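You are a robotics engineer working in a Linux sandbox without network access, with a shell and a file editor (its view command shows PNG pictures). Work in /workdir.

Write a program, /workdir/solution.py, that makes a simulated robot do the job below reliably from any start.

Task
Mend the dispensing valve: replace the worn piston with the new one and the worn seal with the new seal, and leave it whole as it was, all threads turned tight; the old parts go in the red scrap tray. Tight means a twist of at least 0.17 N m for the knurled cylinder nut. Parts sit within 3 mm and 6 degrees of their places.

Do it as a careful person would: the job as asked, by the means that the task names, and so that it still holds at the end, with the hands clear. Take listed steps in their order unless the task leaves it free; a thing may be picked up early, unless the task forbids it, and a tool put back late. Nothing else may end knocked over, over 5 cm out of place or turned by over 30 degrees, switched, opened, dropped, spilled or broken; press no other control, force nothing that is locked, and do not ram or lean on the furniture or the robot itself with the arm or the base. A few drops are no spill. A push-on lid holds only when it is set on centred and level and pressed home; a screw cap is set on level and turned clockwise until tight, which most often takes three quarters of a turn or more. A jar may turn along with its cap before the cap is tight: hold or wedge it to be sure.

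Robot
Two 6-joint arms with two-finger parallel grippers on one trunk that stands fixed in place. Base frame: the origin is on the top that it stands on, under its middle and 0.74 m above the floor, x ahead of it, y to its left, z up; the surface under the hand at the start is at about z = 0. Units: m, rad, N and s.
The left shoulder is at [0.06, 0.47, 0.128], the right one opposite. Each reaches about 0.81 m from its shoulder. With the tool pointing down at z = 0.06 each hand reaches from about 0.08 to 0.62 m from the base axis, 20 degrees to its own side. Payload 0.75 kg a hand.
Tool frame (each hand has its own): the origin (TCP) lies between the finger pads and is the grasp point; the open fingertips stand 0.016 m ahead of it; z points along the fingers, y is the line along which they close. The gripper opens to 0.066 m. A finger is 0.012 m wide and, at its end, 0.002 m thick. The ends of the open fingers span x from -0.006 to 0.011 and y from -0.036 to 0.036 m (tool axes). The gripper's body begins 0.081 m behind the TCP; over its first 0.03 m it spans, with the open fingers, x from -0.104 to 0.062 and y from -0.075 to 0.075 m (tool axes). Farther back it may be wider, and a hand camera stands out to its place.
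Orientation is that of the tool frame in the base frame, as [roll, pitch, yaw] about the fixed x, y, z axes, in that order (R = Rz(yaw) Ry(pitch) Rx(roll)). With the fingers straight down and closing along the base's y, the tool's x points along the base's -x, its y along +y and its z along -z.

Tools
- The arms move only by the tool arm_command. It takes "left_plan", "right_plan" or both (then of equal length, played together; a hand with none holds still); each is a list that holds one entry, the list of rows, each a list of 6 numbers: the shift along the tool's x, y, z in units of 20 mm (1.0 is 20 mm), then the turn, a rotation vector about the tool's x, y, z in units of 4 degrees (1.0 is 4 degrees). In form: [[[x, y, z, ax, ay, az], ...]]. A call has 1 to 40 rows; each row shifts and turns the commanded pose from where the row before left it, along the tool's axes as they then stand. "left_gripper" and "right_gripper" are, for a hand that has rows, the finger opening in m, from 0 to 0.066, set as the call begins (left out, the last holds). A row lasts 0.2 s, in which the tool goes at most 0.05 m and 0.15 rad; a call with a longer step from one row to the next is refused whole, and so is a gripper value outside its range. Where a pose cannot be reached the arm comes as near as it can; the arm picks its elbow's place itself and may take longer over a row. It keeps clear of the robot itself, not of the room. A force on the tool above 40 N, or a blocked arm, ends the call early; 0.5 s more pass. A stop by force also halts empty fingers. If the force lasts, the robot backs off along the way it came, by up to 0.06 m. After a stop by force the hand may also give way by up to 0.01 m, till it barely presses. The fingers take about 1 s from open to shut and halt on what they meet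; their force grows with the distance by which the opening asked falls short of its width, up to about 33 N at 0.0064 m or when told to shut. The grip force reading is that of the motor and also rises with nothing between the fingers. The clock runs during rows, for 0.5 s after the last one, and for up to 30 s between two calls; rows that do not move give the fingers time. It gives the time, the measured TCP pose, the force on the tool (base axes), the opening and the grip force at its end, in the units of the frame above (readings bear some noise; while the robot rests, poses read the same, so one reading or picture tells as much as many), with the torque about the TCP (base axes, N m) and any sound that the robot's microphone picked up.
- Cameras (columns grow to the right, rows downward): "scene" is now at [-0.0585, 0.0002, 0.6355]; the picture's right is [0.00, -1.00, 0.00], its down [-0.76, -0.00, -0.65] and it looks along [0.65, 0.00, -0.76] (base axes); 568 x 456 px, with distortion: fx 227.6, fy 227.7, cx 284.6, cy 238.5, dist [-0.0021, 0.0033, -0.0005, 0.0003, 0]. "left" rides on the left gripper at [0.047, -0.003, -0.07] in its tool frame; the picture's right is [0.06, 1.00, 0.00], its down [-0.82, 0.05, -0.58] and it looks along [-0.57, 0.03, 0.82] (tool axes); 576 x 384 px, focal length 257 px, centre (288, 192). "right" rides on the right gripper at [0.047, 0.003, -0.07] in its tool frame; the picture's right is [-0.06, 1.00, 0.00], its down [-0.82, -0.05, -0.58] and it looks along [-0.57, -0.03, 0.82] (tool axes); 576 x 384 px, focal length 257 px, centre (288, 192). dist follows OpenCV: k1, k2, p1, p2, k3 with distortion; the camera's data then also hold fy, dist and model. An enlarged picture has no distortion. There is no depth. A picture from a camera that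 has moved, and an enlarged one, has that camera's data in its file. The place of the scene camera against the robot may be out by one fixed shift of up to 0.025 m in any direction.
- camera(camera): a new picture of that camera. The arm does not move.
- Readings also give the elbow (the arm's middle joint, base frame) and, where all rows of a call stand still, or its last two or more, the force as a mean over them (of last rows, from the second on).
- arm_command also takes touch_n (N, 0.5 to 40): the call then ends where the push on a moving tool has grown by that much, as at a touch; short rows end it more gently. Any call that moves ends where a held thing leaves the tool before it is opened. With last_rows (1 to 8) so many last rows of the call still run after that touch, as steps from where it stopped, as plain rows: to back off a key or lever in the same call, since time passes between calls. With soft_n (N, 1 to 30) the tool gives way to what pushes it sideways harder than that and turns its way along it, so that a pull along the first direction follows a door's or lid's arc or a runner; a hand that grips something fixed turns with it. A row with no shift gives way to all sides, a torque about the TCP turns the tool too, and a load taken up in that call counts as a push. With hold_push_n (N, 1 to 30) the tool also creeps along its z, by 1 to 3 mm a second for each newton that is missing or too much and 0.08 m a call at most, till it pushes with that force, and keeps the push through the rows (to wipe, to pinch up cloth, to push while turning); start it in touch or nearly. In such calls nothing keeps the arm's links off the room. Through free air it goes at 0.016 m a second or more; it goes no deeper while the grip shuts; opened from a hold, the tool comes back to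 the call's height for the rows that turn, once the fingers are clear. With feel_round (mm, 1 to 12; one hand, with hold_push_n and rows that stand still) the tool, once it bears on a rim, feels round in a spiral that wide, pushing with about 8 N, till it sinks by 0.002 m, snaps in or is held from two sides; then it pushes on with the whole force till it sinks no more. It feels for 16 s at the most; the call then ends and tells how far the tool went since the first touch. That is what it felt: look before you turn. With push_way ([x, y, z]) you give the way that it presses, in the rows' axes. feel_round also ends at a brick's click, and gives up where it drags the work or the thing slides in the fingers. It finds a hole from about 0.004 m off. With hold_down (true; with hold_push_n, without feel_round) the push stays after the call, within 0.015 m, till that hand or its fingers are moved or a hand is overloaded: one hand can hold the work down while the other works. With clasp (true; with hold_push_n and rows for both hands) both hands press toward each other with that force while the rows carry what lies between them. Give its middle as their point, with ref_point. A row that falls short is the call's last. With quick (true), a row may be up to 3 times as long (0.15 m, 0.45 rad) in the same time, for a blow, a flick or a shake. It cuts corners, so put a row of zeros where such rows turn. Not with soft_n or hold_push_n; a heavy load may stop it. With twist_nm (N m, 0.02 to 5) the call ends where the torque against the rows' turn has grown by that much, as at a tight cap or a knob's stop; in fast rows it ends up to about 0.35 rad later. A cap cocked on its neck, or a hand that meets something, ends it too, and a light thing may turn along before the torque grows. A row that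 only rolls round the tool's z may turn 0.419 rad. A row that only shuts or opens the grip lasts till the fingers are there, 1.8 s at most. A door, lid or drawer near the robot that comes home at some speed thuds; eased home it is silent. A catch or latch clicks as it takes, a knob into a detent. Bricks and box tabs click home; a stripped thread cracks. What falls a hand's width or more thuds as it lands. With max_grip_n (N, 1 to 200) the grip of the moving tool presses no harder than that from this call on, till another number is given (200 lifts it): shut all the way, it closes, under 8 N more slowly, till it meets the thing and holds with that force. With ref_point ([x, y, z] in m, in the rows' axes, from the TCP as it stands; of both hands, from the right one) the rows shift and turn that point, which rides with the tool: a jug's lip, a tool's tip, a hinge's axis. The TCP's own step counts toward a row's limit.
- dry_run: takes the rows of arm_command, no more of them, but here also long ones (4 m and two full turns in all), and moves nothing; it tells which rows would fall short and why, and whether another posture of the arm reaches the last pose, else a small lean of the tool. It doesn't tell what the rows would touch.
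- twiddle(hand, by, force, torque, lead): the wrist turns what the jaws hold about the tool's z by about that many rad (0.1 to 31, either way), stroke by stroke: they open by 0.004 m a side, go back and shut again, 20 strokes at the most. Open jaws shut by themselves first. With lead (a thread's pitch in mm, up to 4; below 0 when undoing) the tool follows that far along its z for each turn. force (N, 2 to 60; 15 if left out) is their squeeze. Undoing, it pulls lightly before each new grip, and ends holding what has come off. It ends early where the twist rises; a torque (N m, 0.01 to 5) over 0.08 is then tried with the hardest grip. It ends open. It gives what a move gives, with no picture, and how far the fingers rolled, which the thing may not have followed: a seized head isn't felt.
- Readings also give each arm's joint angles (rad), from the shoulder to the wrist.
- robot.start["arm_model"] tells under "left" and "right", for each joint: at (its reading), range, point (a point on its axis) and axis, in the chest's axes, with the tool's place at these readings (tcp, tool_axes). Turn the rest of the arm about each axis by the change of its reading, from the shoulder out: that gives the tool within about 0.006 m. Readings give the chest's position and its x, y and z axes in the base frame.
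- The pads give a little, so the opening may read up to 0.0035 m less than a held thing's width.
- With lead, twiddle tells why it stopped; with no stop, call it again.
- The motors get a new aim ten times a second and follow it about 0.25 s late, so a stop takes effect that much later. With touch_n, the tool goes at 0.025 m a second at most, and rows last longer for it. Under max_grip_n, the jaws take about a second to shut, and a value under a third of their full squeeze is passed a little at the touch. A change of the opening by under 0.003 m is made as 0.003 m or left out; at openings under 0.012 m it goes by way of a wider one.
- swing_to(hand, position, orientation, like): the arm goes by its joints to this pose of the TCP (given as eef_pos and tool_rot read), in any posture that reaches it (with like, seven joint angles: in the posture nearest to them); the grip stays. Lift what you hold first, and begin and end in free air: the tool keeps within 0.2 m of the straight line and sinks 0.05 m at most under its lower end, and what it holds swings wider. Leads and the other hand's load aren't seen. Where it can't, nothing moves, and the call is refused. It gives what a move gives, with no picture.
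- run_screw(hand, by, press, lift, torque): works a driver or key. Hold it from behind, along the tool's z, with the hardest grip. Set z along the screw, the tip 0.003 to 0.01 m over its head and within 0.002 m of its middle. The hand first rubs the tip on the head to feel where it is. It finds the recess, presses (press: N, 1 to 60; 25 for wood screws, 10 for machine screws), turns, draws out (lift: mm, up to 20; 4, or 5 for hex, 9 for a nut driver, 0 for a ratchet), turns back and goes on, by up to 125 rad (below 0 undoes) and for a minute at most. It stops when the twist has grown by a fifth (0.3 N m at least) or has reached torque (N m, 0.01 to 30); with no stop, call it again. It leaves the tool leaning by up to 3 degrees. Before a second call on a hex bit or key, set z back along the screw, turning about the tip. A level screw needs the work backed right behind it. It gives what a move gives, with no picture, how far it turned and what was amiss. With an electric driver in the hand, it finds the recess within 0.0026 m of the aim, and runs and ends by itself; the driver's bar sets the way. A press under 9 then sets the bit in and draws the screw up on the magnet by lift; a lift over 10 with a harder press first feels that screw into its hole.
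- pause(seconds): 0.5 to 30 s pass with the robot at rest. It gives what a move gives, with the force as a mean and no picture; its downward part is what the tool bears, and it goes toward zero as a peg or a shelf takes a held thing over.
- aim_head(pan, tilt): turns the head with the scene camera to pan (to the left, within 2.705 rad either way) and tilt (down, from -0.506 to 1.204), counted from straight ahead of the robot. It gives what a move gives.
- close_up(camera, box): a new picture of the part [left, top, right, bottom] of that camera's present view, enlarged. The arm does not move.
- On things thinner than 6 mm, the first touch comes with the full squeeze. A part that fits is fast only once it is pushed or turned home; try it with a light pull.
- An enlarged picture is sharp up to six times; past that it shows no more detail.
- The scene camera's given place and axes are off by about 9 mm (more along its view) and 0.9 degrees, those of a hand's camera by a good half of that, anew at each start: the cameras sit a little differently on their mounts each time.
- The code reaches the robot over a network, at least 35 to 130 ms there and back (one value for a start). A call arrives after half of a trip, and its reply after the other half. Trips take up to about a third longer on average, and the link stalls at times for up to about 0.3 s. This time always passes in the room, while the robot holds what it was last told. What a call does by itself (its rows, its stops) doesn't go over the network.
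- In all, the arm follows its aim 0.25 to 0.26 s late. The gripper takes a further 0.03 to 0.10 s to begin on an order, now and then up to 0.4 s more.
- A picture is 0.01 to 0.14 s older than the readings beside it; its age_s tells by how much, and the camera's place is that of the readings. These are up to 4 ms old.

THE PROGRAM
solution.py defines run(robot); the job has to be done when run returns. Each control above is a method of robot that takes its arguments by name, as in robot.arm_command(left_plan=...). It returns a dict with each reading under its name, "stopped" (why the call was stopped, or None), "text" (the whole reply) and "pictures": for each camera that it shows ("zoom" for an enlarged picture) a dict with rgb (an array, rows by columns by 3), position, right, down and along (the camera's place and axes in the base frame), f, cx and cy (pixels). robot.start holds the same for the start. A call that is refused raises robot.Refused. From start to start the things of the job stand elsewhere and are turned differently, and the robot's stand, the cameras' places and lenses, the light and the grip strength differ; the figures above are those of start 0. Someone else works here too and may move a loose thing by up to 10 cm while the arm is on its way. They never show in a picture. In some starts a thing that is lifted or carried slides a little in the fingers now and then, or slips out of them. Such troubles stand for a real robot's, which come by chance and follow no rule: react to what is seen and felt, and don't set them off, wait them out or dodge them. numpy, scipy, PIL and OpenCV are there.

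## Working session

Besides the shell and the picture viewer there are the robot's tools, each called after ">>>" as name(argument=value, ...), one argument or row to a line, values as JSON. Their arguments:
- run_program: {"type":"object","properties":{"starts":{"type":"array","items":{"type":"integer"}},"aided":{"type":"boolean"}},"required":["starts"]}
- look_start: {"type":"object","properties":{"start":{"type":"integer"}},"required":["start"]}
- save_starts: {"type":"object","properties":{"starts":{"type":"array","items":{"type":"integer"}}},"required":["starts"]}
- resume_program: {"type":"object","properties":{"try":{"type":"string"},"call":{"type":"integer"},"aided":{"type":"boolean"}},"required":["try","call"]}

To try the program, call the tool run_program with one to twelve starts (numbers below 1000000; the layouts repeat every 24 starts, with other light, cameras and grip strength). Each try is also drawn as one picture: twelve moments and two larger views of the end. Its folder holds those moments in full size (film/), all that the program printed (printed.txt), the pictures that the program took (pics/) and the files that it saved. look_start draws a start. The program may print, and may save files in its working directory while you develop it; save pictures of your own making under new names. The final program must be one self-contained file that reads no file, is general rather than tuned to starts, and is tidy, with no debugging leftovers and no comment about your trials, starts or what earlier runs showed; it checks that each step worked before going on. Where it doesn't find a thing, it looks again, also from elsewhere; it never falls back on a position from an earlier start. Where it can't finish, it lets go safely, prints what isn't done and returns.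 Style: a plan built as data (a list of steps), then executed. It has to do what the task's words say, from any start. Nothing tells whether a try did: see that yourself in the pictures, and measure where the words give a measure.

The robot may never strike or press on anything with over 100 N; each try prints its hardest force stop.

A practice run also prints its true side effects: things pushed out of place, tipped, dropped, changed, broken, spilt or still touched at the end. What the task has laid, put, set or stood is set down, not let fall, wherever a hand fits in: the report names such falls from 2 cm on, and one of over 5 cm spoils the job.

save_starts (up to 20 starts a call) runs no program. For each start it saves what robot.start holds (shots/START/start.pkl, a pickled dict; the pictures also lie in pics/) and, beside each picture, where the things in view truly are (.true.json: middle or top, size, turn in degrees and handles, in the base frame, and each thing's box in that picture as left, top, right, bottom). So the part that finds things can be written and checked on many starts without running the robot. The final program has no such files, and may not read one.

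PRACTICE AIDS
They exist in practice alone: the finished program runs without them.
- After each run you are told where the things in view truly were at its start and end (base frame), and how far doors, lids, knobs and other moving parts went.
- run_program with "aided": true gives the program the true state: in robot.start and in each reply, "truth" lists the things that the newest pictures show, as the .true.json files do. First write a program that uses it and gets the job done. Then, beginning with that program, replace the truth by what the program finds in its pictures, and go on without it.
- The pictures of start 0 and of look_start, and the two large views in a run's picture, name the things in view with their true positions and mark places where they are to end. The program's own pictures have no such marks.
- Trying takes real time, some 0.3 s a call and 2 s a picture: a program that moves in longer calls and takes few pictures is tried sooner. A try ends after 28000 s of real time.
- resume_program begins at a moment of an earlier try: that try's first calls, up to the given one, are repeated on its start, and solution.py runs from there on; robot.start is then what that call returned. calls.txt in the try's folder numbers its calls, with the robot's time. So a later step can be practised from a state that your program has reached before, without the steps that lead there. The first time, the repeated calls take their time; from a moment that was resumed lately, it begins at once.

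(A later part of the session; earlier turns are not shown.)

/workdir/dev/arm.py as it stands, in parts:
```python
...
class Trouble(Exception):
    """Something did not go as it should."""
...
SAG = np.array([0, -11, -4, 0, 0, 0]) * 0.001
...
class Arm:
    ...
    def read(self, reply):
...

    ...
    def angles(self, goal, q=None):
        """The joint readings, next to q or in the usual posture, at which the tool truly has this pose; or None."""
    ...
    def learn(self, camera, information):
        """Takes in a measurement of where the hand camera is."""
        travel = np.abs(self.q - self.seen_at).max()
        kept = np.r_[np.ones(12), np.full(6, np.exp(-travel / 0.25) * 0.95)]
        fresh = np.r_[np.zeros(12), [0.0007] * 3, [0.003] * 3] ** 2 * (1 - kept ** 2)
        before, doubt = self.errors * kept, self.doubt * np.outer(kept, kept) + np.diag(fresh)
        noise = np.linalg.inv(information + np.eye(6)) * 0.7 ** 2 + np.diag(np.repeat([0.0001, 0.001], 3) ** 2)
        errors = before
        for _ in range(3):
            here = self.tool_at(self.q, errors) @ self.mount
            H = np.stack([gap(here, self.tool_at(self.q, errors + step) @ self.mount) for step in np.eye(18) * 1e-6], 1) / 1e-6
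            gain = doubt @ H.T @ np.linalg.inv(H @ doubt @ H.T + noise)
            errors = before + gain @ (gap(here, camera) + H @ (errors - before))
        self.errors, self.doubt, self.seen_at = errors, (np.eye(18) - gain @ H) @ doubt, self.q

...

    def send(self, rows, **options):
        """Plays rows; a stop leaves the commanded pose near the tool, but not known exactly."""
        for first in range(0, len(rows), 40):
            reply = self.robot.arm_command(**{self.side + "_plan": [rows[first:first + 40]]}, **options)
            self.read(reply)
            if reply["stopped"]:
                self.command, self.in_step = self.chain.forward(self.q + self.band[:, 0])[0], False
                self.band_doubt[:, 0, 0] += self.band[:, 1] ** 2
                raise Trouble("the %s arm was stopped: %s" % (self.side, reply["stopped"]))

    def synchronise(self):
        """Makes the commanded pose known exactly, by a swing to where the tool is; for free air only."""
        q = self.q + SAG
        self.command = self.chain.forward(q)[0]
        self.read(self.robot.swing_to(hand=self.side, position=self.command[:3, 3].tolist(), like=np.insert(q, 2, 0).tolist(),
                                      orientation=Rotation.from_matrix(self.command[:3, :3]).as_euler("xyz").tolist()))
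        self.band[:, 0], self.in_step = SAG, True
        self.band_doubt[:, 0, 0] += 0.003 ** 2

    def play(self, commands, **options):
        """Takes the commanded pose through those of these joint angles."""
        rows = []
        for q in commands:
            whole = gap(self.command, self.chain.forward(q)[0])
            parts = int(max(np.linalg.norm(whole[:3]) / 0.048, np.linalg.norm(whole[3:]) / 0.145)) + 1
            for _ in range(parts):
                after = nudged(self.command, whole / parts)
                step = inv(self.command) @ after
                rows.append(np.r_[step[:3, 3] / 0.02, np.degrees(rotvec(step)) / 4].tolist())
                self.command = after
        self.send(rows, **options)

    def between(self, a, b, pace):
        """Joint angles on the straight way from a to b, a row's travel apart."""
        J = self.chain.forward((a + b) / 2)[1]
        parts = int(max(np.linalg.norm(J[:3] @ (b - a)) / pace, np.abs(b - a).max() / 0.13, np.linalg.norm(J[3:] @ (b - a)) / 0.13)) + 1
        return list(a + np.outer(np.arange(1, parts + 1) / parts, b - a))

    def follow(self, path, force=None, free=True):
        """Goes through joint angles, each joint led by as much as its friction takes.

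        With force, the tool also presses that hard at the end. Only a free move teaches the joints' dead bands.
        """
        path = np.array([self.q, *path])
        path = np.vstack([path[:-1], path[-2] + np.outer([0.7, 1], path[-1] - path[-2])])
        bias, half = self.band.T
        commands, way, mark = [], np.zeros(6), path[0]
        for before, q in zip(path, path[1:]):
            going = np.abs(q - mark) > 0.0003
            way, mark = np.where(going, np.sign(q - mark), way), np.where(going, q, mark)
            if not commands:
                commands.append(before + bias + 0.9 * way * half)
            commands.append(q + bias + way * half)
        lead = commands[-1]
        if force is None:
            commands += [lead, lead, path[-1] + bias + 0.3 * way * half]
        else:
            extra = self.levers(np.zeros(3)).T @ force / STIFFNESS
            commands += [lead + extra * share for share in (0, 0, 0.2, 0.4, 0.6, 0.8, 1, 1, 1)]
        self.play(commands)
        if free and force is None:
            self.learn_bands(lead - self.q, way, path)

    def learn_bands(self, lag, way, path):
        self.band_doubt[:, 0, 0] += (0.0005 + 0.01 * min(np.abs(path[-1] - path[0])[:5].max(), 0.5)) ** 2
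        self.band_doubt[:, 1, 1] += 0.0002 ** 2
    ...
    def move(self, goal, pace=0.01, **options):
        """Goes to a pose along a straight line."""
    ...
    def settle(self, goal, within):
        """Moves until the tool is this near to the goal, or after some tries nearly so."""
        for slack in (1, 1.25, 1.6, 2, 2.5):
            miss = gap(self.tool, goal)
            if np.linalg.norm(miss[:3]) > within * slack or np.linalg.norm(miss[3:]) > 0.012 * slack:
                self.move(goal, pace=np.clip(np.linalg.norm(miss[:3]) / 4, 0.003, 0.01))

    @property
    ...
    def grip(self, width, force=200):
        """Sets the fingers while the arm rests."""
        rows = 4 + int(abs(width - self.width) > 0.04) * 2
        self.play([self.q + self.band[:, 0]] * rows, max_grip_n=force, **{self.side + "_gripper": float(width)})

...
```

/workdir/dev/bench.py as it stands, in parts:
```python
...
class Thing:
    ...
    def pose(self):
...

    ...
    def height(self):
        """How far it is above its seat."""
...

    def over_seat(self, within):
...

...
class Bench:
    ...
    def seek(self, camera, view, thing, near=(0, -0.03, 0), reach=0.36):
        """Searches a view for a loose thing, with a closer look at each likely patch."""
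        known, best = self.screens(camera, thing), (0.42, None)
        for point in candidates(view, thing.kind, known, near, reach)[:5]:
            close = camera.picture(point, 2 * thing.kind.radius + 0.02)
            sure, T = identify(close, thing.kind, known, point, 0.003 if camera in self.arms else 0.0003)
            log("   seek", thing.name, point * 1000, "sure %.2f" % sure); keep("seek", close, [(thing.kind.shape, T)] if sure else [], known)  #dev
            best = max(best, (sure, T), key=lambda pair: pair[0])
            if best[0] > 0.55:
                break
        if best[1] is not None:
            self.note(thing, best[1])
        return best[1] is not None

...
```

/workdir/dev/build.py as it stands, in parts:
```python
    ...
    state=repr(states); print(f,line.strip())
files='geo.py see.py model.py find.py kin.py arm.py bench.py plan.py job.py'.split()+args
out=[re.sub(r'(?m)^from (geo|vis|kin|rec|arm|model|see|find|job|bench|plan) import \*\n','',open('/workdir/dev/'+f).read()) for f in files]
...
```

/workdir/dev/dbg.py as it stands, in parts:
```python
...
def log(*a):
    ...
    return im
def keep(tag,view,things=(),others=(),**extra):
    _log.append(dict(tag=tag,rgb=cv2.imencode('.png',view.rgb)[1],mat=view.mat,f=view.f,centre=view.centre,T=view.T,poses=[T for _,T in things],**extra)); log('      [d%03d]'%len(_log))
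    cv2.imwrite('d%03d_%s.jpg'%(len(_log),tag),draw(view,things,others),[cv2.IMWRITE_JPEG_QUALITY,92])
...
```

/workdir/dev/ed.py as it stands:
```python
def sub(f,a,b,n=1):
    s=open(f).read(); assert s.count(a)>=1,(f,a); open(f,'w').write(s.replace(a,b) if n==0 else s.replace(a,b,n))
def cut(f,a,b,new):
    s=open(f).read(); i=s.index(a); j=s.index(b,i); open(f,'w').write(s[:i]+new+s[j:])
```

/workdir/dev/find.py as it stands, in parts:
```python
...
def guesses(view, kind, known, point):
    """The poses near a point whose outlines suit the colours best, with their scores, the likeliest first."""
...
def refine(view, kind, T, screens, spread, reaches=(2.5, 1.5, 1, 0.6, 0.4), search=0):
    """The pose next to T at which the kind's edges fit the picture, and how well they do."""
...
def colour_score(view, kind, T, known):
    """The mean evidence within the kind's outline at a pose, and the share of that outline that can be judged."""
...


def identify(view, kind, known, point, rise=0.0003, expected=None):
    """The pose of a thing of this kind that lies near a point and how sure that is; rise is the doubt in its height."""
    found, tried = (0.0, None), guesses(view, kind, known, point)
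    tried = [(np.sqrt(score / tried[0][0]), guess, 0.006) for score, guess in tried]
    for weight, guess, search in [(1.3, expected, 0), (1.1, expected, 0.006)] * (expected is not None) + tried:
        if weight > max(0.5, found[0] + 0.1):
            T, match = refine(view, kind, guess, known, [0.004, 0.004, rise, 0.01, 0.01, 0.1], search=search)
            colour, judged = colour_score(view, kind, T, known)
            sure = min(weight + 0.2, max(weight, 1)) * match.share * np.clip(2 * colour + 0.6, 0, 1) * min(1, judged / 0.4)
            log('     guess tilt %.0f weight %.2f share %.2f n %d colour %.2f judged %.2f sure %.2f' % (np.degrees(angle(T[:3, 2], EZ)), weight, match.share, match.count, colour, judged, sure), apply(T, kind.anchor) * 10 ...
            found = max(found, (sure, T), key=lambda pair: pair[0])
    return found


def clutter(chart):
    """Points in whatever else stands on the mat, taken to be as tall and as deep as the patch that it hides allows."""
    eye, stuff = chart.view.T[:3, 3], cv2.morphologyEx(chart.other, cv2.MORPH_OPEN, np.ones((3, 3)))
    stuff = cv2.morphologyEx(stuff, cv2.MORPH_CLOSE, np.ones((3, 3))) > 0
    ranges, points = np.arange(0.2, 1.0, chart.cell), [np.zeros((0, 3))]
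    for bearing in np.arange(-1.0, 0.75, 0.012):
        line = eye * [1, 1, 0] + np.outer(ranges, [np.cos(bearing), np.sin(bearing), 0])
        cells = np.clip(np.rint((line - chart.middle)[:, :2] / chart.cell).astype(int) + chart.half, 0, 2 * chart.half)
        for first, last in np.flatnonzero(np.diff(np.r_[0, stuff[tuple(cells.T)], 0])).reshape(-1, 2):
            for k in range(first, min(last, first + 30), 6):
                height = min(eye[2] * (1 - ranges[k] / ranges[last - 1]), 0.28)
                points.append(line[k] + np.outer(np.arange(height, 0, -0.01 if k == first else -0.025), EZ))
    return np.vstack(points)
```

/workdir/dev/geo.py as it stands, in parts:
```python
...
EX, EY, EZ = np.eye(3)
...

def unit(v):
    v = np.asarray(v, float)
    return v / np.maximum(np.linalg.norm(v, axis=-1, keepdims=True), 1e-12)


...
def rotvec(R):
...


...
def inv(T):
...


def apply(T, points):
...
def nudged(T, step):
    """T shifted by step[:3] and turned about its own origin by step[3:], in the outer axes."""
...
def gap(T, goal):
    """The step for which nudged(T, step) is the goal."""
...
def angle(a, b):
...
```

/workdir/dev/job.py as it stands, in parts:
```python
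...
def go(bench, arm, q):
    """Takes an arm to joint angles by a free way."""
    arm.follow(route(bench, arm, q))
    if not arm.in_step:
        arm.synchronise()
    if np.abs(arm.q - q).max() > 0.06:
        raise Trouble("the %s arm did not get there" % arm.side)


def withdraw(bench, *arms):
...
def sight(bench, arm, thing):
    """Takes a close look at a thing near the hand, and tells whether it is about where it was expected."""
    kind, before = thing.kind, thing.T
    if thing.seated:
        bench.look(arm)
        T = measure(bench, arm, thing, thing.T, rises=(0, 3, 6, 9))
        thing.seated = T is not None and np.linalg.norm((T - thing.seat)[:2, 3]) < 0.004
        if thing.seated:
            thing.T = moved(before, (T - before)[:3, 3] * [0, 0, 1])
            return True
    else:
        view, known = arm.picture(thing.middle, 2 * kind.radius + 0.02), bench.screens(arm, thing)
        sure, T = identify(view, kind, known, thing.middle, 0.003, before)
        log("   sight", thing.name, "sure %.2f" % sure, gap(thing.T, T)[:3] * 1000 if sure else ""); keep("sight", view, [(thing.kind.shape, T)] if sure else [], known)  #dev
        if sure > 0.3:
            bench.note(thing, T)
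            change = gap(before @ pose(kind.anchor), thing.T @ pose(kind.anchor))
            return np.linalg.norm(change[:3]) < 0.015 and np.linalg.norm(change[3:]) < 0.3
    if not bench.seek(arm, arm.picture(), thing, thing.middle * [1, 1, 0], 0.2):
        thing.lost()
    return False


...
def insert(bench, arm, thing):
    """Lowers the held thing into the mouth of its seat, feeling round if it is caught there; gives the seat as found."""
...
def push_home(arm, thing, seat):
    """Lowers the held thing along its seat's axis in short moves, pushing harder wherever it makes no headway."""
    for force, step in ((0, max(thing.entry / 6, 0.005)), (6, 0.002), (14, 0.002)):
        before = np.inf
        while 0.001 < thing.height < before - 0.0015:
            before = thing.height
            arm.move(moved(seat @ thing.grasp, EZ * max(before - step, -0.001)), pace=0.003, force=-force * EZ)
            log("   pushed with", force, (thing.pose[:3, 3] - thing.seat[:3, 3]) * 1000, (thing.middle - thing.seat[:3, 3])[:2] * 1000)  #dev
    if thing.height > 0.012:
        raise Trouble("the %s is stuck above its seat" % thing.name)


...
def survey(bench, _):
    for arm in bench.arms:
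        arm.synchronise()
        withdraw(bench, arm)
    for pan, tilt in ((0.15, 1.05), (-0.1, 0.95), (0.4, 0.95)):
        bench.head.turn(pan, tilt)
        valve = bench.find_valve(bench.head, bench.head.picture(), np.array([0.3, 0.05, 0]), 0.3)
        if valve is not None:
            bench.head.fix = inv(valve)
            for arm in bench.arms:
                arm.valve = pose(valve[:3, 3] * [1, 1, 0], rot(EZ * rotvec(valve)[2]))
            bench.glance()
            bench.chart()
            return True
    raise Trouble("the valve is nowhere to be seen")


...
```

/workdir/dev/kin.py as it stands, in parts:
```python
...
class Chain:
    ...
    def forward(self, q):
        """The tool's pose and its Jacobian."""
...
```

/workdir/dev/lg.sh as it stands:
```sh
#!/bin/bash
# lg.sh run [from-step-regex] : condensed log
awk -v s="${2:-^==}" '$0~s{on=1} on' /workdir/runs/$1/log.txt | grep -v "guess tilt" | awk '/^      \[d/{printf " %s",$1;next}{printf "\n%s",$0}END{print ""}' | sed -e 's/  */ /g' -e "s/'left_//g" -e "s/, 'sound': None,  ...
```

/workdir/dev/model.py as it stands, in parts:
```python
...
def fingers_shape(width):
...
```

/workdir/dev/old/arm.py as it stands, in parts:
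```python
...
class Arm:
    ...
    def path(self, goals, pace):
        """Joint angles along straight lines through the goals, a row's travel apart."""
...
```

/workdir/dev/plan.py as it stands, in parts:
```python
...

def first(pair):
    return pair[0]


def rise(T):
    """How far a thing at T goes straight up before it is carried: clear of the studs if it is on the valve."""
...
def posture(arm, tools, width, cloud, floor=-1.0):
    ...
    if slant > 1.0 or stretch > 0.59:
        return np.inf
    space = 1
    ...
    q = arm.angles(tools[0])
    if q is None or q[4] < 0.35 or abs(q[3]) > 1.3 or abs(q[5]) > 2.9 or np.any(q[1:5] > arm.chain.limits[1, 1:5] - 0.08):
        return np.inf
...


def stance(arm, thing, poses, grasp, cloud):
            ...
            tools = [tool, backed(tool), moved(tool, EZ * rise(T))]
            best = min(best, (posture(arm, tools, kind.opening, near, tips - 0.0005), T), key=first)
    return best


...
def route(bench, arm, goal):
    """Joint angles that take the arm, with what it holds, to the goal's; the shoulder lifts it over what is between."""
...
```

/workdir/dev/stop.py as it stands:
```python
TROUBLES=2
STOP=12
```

```bash
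cd /workdir/dev; python3 - <<'EOF'
from ed import *
cut('find.py','def identify(','def clutter','''def identify(view, kind, known, point, rise=0.0003, expected=None):
    """The pose of a thing of this kind that lies near a point and how sure that is; rise is the doubt in its height."""
    def rated(guess, search, weight):
        T, match = refine(view, kind, guess, known, [0.004, 0.004, rise, 0.01, 0.01, 0.1], search=search)
        colour, judged = colour_score(view, kind, T, known)
        log('     guess tilt %.0f weight %.2f share %.2f n %d colour %.2f judged %.2f' % (np.degrees(angle(T[:3, 2], EZ)), weight, match.share, match.count, colour, judged), apply(T, kind.anchor) * 1000)  #dev
        return weight * match.share * np.clip(2 * colour + 0.6, 0, 1) * min(1, judged / 0.4), T, weight

    found, likely = (0.0, None, 0), guesses(view, kind, known, point)
    tried = [(guess, 0.006, min(np.sqrt(score / likely[0][0]) + 0.2, 1)) for score, guess in likely]
    for guess, search, weight in [(expected, 0, 1.3), (expected, 0.006, 1.1)] * (expected is not None) + tried:
        if weight > max(0.7, found[0] + 0.25):
            found = max(found, rated(guess, search, weight), key=first)
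    for turn in (0.1, -0.1) if 0.25 < found[0] < 0.85 * found[2] and abs(found[1][2, 2]) < 0.9 else ():
        turned = nudged(found[1] @ pose(kind.anchor), np.r_[0, 0, 0, EZ * turn]) @ pose(-kind.anchor)
        found = max(found, rated(turned, 0, found[2]), key=first)
    return found[:2]


''')
sub('plan.py','''def first(pair):
    return pair[0]


''','')
sub('geo.py','''def unit(v):''','''def first(items):
    return items[0]


def unit(v):''')
sub('bench.py',"key=lambda pair: pair[0]","key=first")
sub('job.py',"        if sure > 0.3:","        if sure > 0.4:")
# keeping in step
sub('job.py','''    arm.follow(route(bench, arm, q))
    if not arm.in_step:
        arm.synchronise()
    if np.abs(arm.q - q).max() > 0.06:
        raise Trouble("the %s arm did not get there" % arm.side)
''','''    for _ in range(3):
        arm.follow(route(bench, arm, q))
        if arm.in_step and np.abs(arm.q - q).max() < 0.06:
            return
    raise Trouble("the %s arm did not get there" % arm.side)
''')
sub('job.py','''        arm.synchronise()
        withdraw(bench, arm)''','''        withdraw(bench, arm)''')
cut('arm.py','    def send(','    def between(','''    def send(self, rows, **options):
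        """Plays rows; a stop leaves the commanded pose unknown."""
        for k in range(0, len(rows), 40):
            reply = self.robot.arm_command(**{self.side + "_plan": [rows[k:k + 40]]}, **options)
            self.read(reply)
            if reply["stopped"]:
                self.in_step = False
                raise Trouble("the %s arm was stopped: %s" % (self.side, reply["stopped"]))

    def synchronise(self):
        """Makes the commanded pose known exactly, by a swing to where the tool is."""
        q = self.q + SAG
        self.command, self.band[:, 0], self.in_step = self.chain.forward(q)[0], SAG, True
        self.band_doubt[:, 0, 0] += 0.003 ** 2
        self.read(self.robot.swing_to(hand=self.side, position=self.command[:3, 3].tolist(), like=np.insert(q, 2, 0).tolist(),
                                      orientation=Rotation.from_matrix(self.command[:3, :3]).as_euler("xyz").tolist()))

    def play(self, commands, **options):
        """Takes the commanded pose through those of these joint angles."""
        rows = []
        for q in commands:
            whole = gap(self.command, self.chain.forward(q)[0])
            parts = int(max(np.linalg.norm(whole[:3]) / 0.048, np.linalg.norm(whole[3:]) / 0.145)) + 1
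            for _ in range(parts):
                after = nudged(self.command, whole / parts)
                step = inv(self.command) @ after
                rows.append(np.r_[step[:3, 3] / 0.02, np.degrees(rotvec(step)) / 4].tolist())
                self.command = after
        self.send(rows, **options)

''')
sub('arm.py','''        With force, the tool also presses that hard at the end. Only a free move teaches the joints' dead bands.
        """
''','''        With force, the tool also presses that hard at the end. Only a free move teaches the joints' dead bands, or
        shows that the robot has left its commanded pose elsewhere.
        """
        if not self.in_step:
            self.synchronise()
''')
sub('arm.py','''        if free and force is None:
            self.learn_bands(lead - self.q, way, path)
''','''        if free and force is None:
            self.in_step = bool(np.all(np.abs(path[-1] - self.q) < 0.015 + 1.5 * half))
            if not self.in_step: log("   !! out of step", (path[-1] - self.q) * 1000, self.band[:, 0] * 1000)  #dev
            self.learn_bands(lead - self.q, way * self.in_step, path)
''')
sub('arm.py','''        rows = 4 + int(abs(width''','''        if not self.in_step:
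            self.synchronise()
        rows = 4 + int(abs(width''')
sub('arm.py','''            if np.linalg.norm(miss[:3]) > within * slack or np.linalg.norm(miss[3:]) > 0.012 * slack:
                self.move(goal, pace=np.clip(np.linalg.norm(miss[:3]) / 4, 0.003, 0.01))
''','''            if np.linalg.norm(miss[:3]) < within * slack and np.linalg.norm(miss[3:]) < 0.012 * slack:
                return
            self.move(goal, pace=np.clip(np.linalg.norm(miss[:3]) / 4, 0.003, 0.01))
        if np.linalg.norm(gap(self.tool, goal)[:3]) > 0.004:
            self.in_step = False
            raise Trouble("the %s hand does not settle" % self.side)
''')
sub('job.py','''        while 0.001 < thing.height < before - 0.0015:
''','''        while 0.001 < thing.height < before - 0.0015 and thing.over_seat(0.007):
''')
sub('job.py','''    if thing.height > 0.012:
        raise Trouble("the %s is stuck''','''    if thing.height > 0.012 or not thing.over_seat(0.007):
        raise Trouble("the %s is stuck''')
sub('plan.py','''    if q is None or q[4] < 0.35''','''    if q is None or q[1] < -0.7 or q[4] < 0.35''')
EOF
python3 t24.py piston 027_start33 026_start33 026_start24 026_start26 026_start29 019_start4 019_start8;  python3 t24.py seal 026_start33 026_start24 026_start26 026_start29 019_start4 019_start8
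```

```text
027 33 15 hand 0.00 -> 0.47 tilt 89 [-78. 122.  14.]
027 33 27 head 0.34 -> 0.56 tilt 90 [-79. 119.  17.]
027 33 36 hand 0.14 -> 0.30 tilt 136 [176. 111.  16.]
027 33 51 hand 0.22 -> 0.62 tilt 90 [-78. 119.  17.]
027 33 56 hand 0.52 -> 0.70 tilt 89 [-78. 120.  15.]
027 33 86 hand 0.13 -> 0.31 tilt 136 [194. -90.  14.]
027 33 109 hand 0.17 -> 0.32 tilt 136 [ -64. -428.   12.]
026 33 5 head 0.76 -> 0.66 tilt 137 [ 30. -83.  16.]
026 24 6 head 0.58 -> 0.59 tilt 136 [-114. -258.   16.]
026 26 5 head 0.69 -> 0.69 tilt 136 [-204.   -6.   16.]
026 26 75 hand 0.31 -> 0.71 tilt 66 [-12. 262.  22.]
026 26 80 head 0.70 -> 0.72 tilt 66 [-12. 265.  18.]
026 29 5 head 0.61 -> 0.75 tilt 0 [ 181. -158.   41.]
019 4 5 head 0.41 -> 0.70 tilt 0 [-71. -59.  41.]
019 8 6 head 0.65 -> 0.75 tilt 0 [ -45. -101.   41.]
others 61 [0.25, 0.26, 0.27, 0.28, 0.28, 0.28] t 65
026 33 6 head 0.81 -> 0.81 tilt 1 [-28. 102.  11.]
026 24 7 head 0.26 -> 0.37 tilt 90 [  39. -372.   11.]
026 24 21 head 0.29 -> 0.35 tilt 90 [  65. -387.   11.]
026 24 28 hand 0.92 -> 0.95 tilt 0 [101.   5.  11.]
026 26 6 head 0.87 -> 0.87 tilt 1 [ -88. -164.   11.]
026 29 6 head 0.84 -> 0.86 tilt 0 [-105.   41.   11.]
019 4 10 head 0.93 -> 0.75 tilt 180 [ -39. -145.   11.]
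019 8 7 head 0.90 -> 0.83 tilt 0 [  17. -110.   11.]
others 4 [0.0, 0.0, 0.18, 0.23] t 6
```

```bash
cd /workdir/dev; python3 - <<'EOF'
from ed import *
sub('find.py',"found[0] + 0.25)","found[0] + 0.1)")
sub('bench.py',"(0.42, None)","(0.46, None)")
sub('bench.py',"if best[0] > 0.55:","if best[0] > 0.6:")
sub('job.py',"if sure > 0.4:","if sure > 0.5:")
sub('dbg.py',"poses=[T for _,T in things],**extra)","poses=[T for _,T in things],others=[(_name(s),T) for s,T in others],**extra)")
sub('dbg.py',"def keep(","""def _name(s):
    for k,v in globals().items():
        if v is s: return k
        if isinstance(v,Kind) and v.shape is s: return k+'.shape'
    return 'fingers_shape(%.4f)'%(2*abs(s.corners[0][0][1]))
def keep(""")
EOF
python3 build.py dbg.py stop.py --state ../runs/026_start33/ck_s11_328.pkl
```

```text
../runs/026_start33/ck_s11_328.pkl 328 580.8 s close_up
```

>>> resume_program(
  try="026_start33",
  call=328,
)

```text
start 33: the program ran to its end; ended at 784 s after 93 calls; force stops 0; side effects: dv piston is still touched; picture: runs/028_start33/film.png
truly, at the start (base frame, m): new seal middle [0.222, 0.202, 0.011], turned 42.0 degrees; new piston middle [0.275, 0.013, 0.024], turned 100.0 degrees; blue air cylinder middle [0.25, 0.1, 0.098], turned -90.0 degrees; knurled cylinder nut middle [0.25, 0.129, 0.131], turned -90.0 degrees; knurled cylinder nut middle [0.25, 0.071, 0.131], turned -90.0 degrees; scrap top [0.25, 0.365, 0.004], turned -90.0 degrees; red scrap tray middle [0.25, 0.365, 0.014], turned -90.0 degrees; manifold bar middle [0.222, -0.55, 0.035], turned -90.0 degrees; knurled coil nut middle [0.385, -0.416, 0.007], turned -90.0 degrees; blue valve coil middle [0.293, -0.335, 0.016], turned -90.0 degrees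; knurled coil nut middle [0.385, -0.358, 0.007], turned -90.0 degrees; black valve coil middle [0.201, -0.335, 0.016], turned -90.0 degrees; valve island leaflet middle [0.559, -0.55, 0.133], turned -90.0 degrees; black valve coil middle [0.293, -0.273, 0.016], turned -90.0 degrees; knurled coil nut middle [0.385, -0.3, 0.007], turned -90.0 degrees; valve leaflet middle [0.518, 0.099, 0.133], turned -84.0 degrees
truly, at the end (base frame, m): new seal middle [0.25, 0.1, 0.073], turned -122.0 degrees; new piston middle [0.249, 0.1, 0.1], turned 45.0 degrees; yellow return spring middle [0.149, 0.1, 0.01], turned -45.0 degrees; blue air cylinder middle [0.01, 0.199, 0.026], turned -90.0 degrees; knurled cylinder nut middle [0.11, 0.158, 0.007], turned -153.0 degrees; worn piston middle [0.25, 0.352, 0.017], turned 47.0 degrees; worn seal middle [0.213, 0.362, 0.015], turned 105.0 degrees; scrap top [0.251, 0.364, 0.004], turned -90.0 degrees; piston holder middle [0.35, -0.035, 0.019], turned -90.0 degrees; valve leaflet middle [0.524, 0.099, 0.133], turned -85.0 degrees; red scrap tray middle [0.251, 0.364, 0.014], turned -90.0 degrees; manifold bar middle [0.222, -0.55, 0.035], turned -90.0 degrees; knurled coil nut middle [0.385, -0.416, 0.007], turned -90.0 degrees; blue valve coil middle [0.293, -0.335, 0.016], turned -90.0 degrees; knurled coil nut middle [0.385, -0.358, 0.007], turned -90.0 degrees; black valve coil middle [0.201, -0.335, 0.016], turned -90.0 degrees
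Trouble: the new piston is stuck above its seat.
Trouble: the new piston is stuck above its seat.
<run_path>.Halt: too many troubles
```

```bash
cd /workdir; ls; ls runs | tail -8; cd dev; wc -l *.py; ./lg.sh 028_start33 | tail -60
```

```text
base0.py
dev
mont.py
pics
runs
shots
solution.py
solution_v1.py
start0
024_start8
025_start8
026_start24
026_start26
026_start29
026_start33
027_start33
028_start33
   281 arm.py
   213 bench.py
    15 build.py
    47 bundle.py
    83 dbg.py
    44 dims.py
    27 e1.py
    43 e2.py
    73 e3.py
    12 e4.py
    63 e5.py
    10 e6.py
     4 ed.py
   133 find.py
    84 geo.py
   486 job.py
    58 kin.py
   114 model.py
   187 plan.py
    16 plot.py
    15 rec.py
   284 see.py
     2 stop.py
    33 t1.py
    17 t10.py
    19 t11.py
     7 t12.py
    28 t13.py
    11 t14.py
    20 t15.py
    48 t16.py
     4 t17.py
    18 t18.py
    13 t19.py
    22 t2.py
     8 t20.py
    20 t21.py
    19 t22.py
    16 t23.py
    25 t24.py
    10 t3.py
    48 t4.py
     3 t4b.py
    45 t5.py
    26 t6.py
    10 t7.py
    17 t8.py
    23 t9.py
   206 vis.py
  3010 total
 measure new piston share 0.75 n 465 [ 0.56 0.16 -0.09 1.11 -0.37 0.53] [d011]
 move t 662 miss [-0.05 -1.54 1.7 0.81 4.75 7.69] w 0.0322 F [0.9, -2.2, 3.7]
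 move t 666 miss [ 0.97 0.24 0.89 -2.95 -2.14 9.2 ] w 0.0474 F [0.0, -0.5, -3.9]
 sight new piston sure 0.85 [-0.12 -0.35 -0.64] [d012] [d013]
 tray amiss 0 of 810
 travel t 677 miss [-2.05 -1.1 -0.5 -0.82 5.38 -7.47] q [ 1.39 0.11 2.04 -0.29 1.29 -0.63]
 sight new piston sure 0.85 [-0.8 0.49 -0.79] [d014]
 move t 681 miss [-0.6 0.45 -0.66 -2.84 1.02 -1.41] w 0.0474 F [-1.5, 2.2, 0.8]
 measure new piston share 0.64 n 521 [ 0.28 0.35 0.7 4.81 -2.43 0.61] [d015]
 move t 683 miss [ 0.19 0.06 -0.59 2.63 1.03 -1.05] w 0.0474 F [-1.5, 3.8, -0.8]
 move t 688 miss [ 0.4 -0.73 -0.31 2.66 -1.69 2.01] w 0.0322 F [0.4, -4.0, -3.8]
 measure new piston share 0.65 n 436 [ 0.33 -0.51 0.74 -0.79 -0.31 -1.52] [d016]
 travel t 693 miss [ 1.88 2.17 -2.46 8.75 10.27 5.33] q [ 0.88 -0.15 2.06 0.71 0.75 -1.16]
 move t 696 miss [-1.57 -1.03 1.58 -1.42 1.47 -3.15] w 0.0322 F [2.2, -0.2, 0.7]
 look share 0.85 n 138 [-0.68 -0. -0.19 9.47 0.49 -1.31] [d017]
 measure new piston share 0.72 n 426 [ 0.03 -0.05 0.01 -0.84 0.38 0. ] [d018]
 move t 698 miss [-0.3 -0.85 0.07 -0.29 -3.36 -4. ] w 0.0322 F [1.6, -2.1, 1.8]
 trimmed in 4 [-0.18 -0.01]
 sunk to [-0.6 0.64 27.59] entry 34.0 tilt [ 6.97 -21.74]
 move t 708 miss [ 0.41 -2.2 4.83 -12.13 4.91 7.25] w 0.0322 F [1.1, -0.5, 9.5]
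 pushed with 0 [-0.09 -2.48 26.82] [ 0.11 -1.98]
 move t 711 miss [-0.37 0.54 1.48 -4.45 -2.21 4.9 ] w 0.0322 F [6.3, -8.7, 3.8]
 pushed with 6 [-0.53 0.64 26.32] [-0.62 0.83]
 move t 714 miss [ 0.07 0.12 -1.18 -0.06 1.88 -0.44] w 0.0322 F [2.7, -2.8, 14.5]
 pushed with 14 [-0.32 0.44 23.13] [-0.25 0.44]
 move t 717 miss [-0.51 -0.45 0.71 -6.78 -4. 1.96] w 0.0322 F [4.0, -5.6, 18.1]
 pushed with 14 [-0.6 -0.46 21.88] [-0.77 -0.18]
 TROUBLE the new piston is stuck above its seat | call 386
 move t 721 miss [ 0.29 0.5 -0.93 1.37 -0.57 5.75] w 0.0322 F [1.0, -2.2, -4.2]
 measure new piston share 0.68 n 440 [ 0.21 0.24 -0.14 -85.17 -17.86 -0.28] [d019]
 travel t 727 miss [ -0.99 -2.31 -0.05 -12.75 4.01 -4.34] q [ 1.38 0.14 2.06 -0.33 1.32 -0.59]
 measure new piston share 0.68 n 461 [ 0.52 0.12 0.12 0.98 -0.06 0.97] [d020]
 move t 731 miss [-0.31 -0.41 1.54 -5.59 -0.11 -0.61] w 0.0322 F [-0.5, -3.1, 5.1]
 move t 735 miss [ 0.06 1.2 -0.25 1.69 3.11 1.16] w 0.0474 F [-0.4, -0.1, -3.0]
 sight new piston sure 0.86 [ 0.28 0.56 -0.97] [d021] [d022]
 tray amiss 0 of 0
 travel t 740 miss [-0.49 -1.03 -0.76 1.6 0.18 -1.06] q [ 1.39 0.11 2.05 -0.29 1.29 -0.62]
 sight new piston sure 0.85 [-0.24 -0.27 0.07] [d023]
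 move t 743 miss [ 0.08 -0.36 0.57 -0.62 1.98 0.46] w 0.0474 F [1.2, -4.7, 2.1]
 measure new piston share 0.65 n 518 [ 0.27 0.19 0.68 4.69 -2.43 0.45] [d024]
 move t 748 miss [-0.3 0.42 0.6 -2.34 0.23 -4.49] w 0.0322 F [1.0, -4.0, -1.9]
 measure new piston share 0.65 n 439 [ 0.37 0.25 0.37 6.69 -4.27 -0.88] [d025]
 travel t 754 miss [ 0.85 0.98 -1.31 7.05 6.78 0.7 ] q [ 0.87 -0.15 2.06 0.73 0.75 -1.19]
 move t 756 miss [-2.14 0.72 -1.26 4.21 -1.33 -3.63] w 0.0322 F [1.2, -2.5, 0.7]
 look share 0.75 n 146 [ 0.05 0.06 -0.16 3.02 0.08 -0.38] [d026]
 measure new piston share 0.72 n 423 [ 0.03 -0.13 -0. -2.19 0.27 -0. ] [d027]
 trimmed in 8 [-0.55 -0.51]
 sunk to [-1.03 0.5 29.45] entry 34.0 tilt [ 14.32 -13.96]
 move t 771 miss [-0.01 -0.92 3.92 -6.46 5.69 3.89] w 0.0322 F [-0.3, 2.4, 9.3]
 pushed with 0 [-0.79 -0.99 27.74] [-0.55 -0.72]
 move t 775 miss [ 0.12 -1.54 5.19 -13.42 5.19 5.57] w 0.0322 F [1.3, 2.3, 9.9]
 pushed with 0 [-0.61 -1.96 27.34] [-0.4 -1.41]
 move t 778 miss [-0.6 -1.11 1.09 -4.33 0.41 -7.41] w 0.0322 F [-2.9, 1.3, 4.5]
 pushed with 6 [-1.18 -1.08 26.46] [-1.16 -0.9 ]
 move t 780 miss [-0.45 1.25 -2.42 1.78 5.76 5.24] w 0.0322 F [6.4, -6.5, 17.7]
 pushed with 14 [-1.22 1.59 22.03] [-0.99 1.52]
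 move t 784 miss [-0.23 -0.11 1.19 -4.76 4.12 4.36] w 0.0322 F [4.2, -1.6, 16.1]
 pushed with 14 [-0.92 -0.1 21.24] [-0.75 0.1 ]
 TROUBLE the new piston is stuck above its seat | call 421
HALT
```

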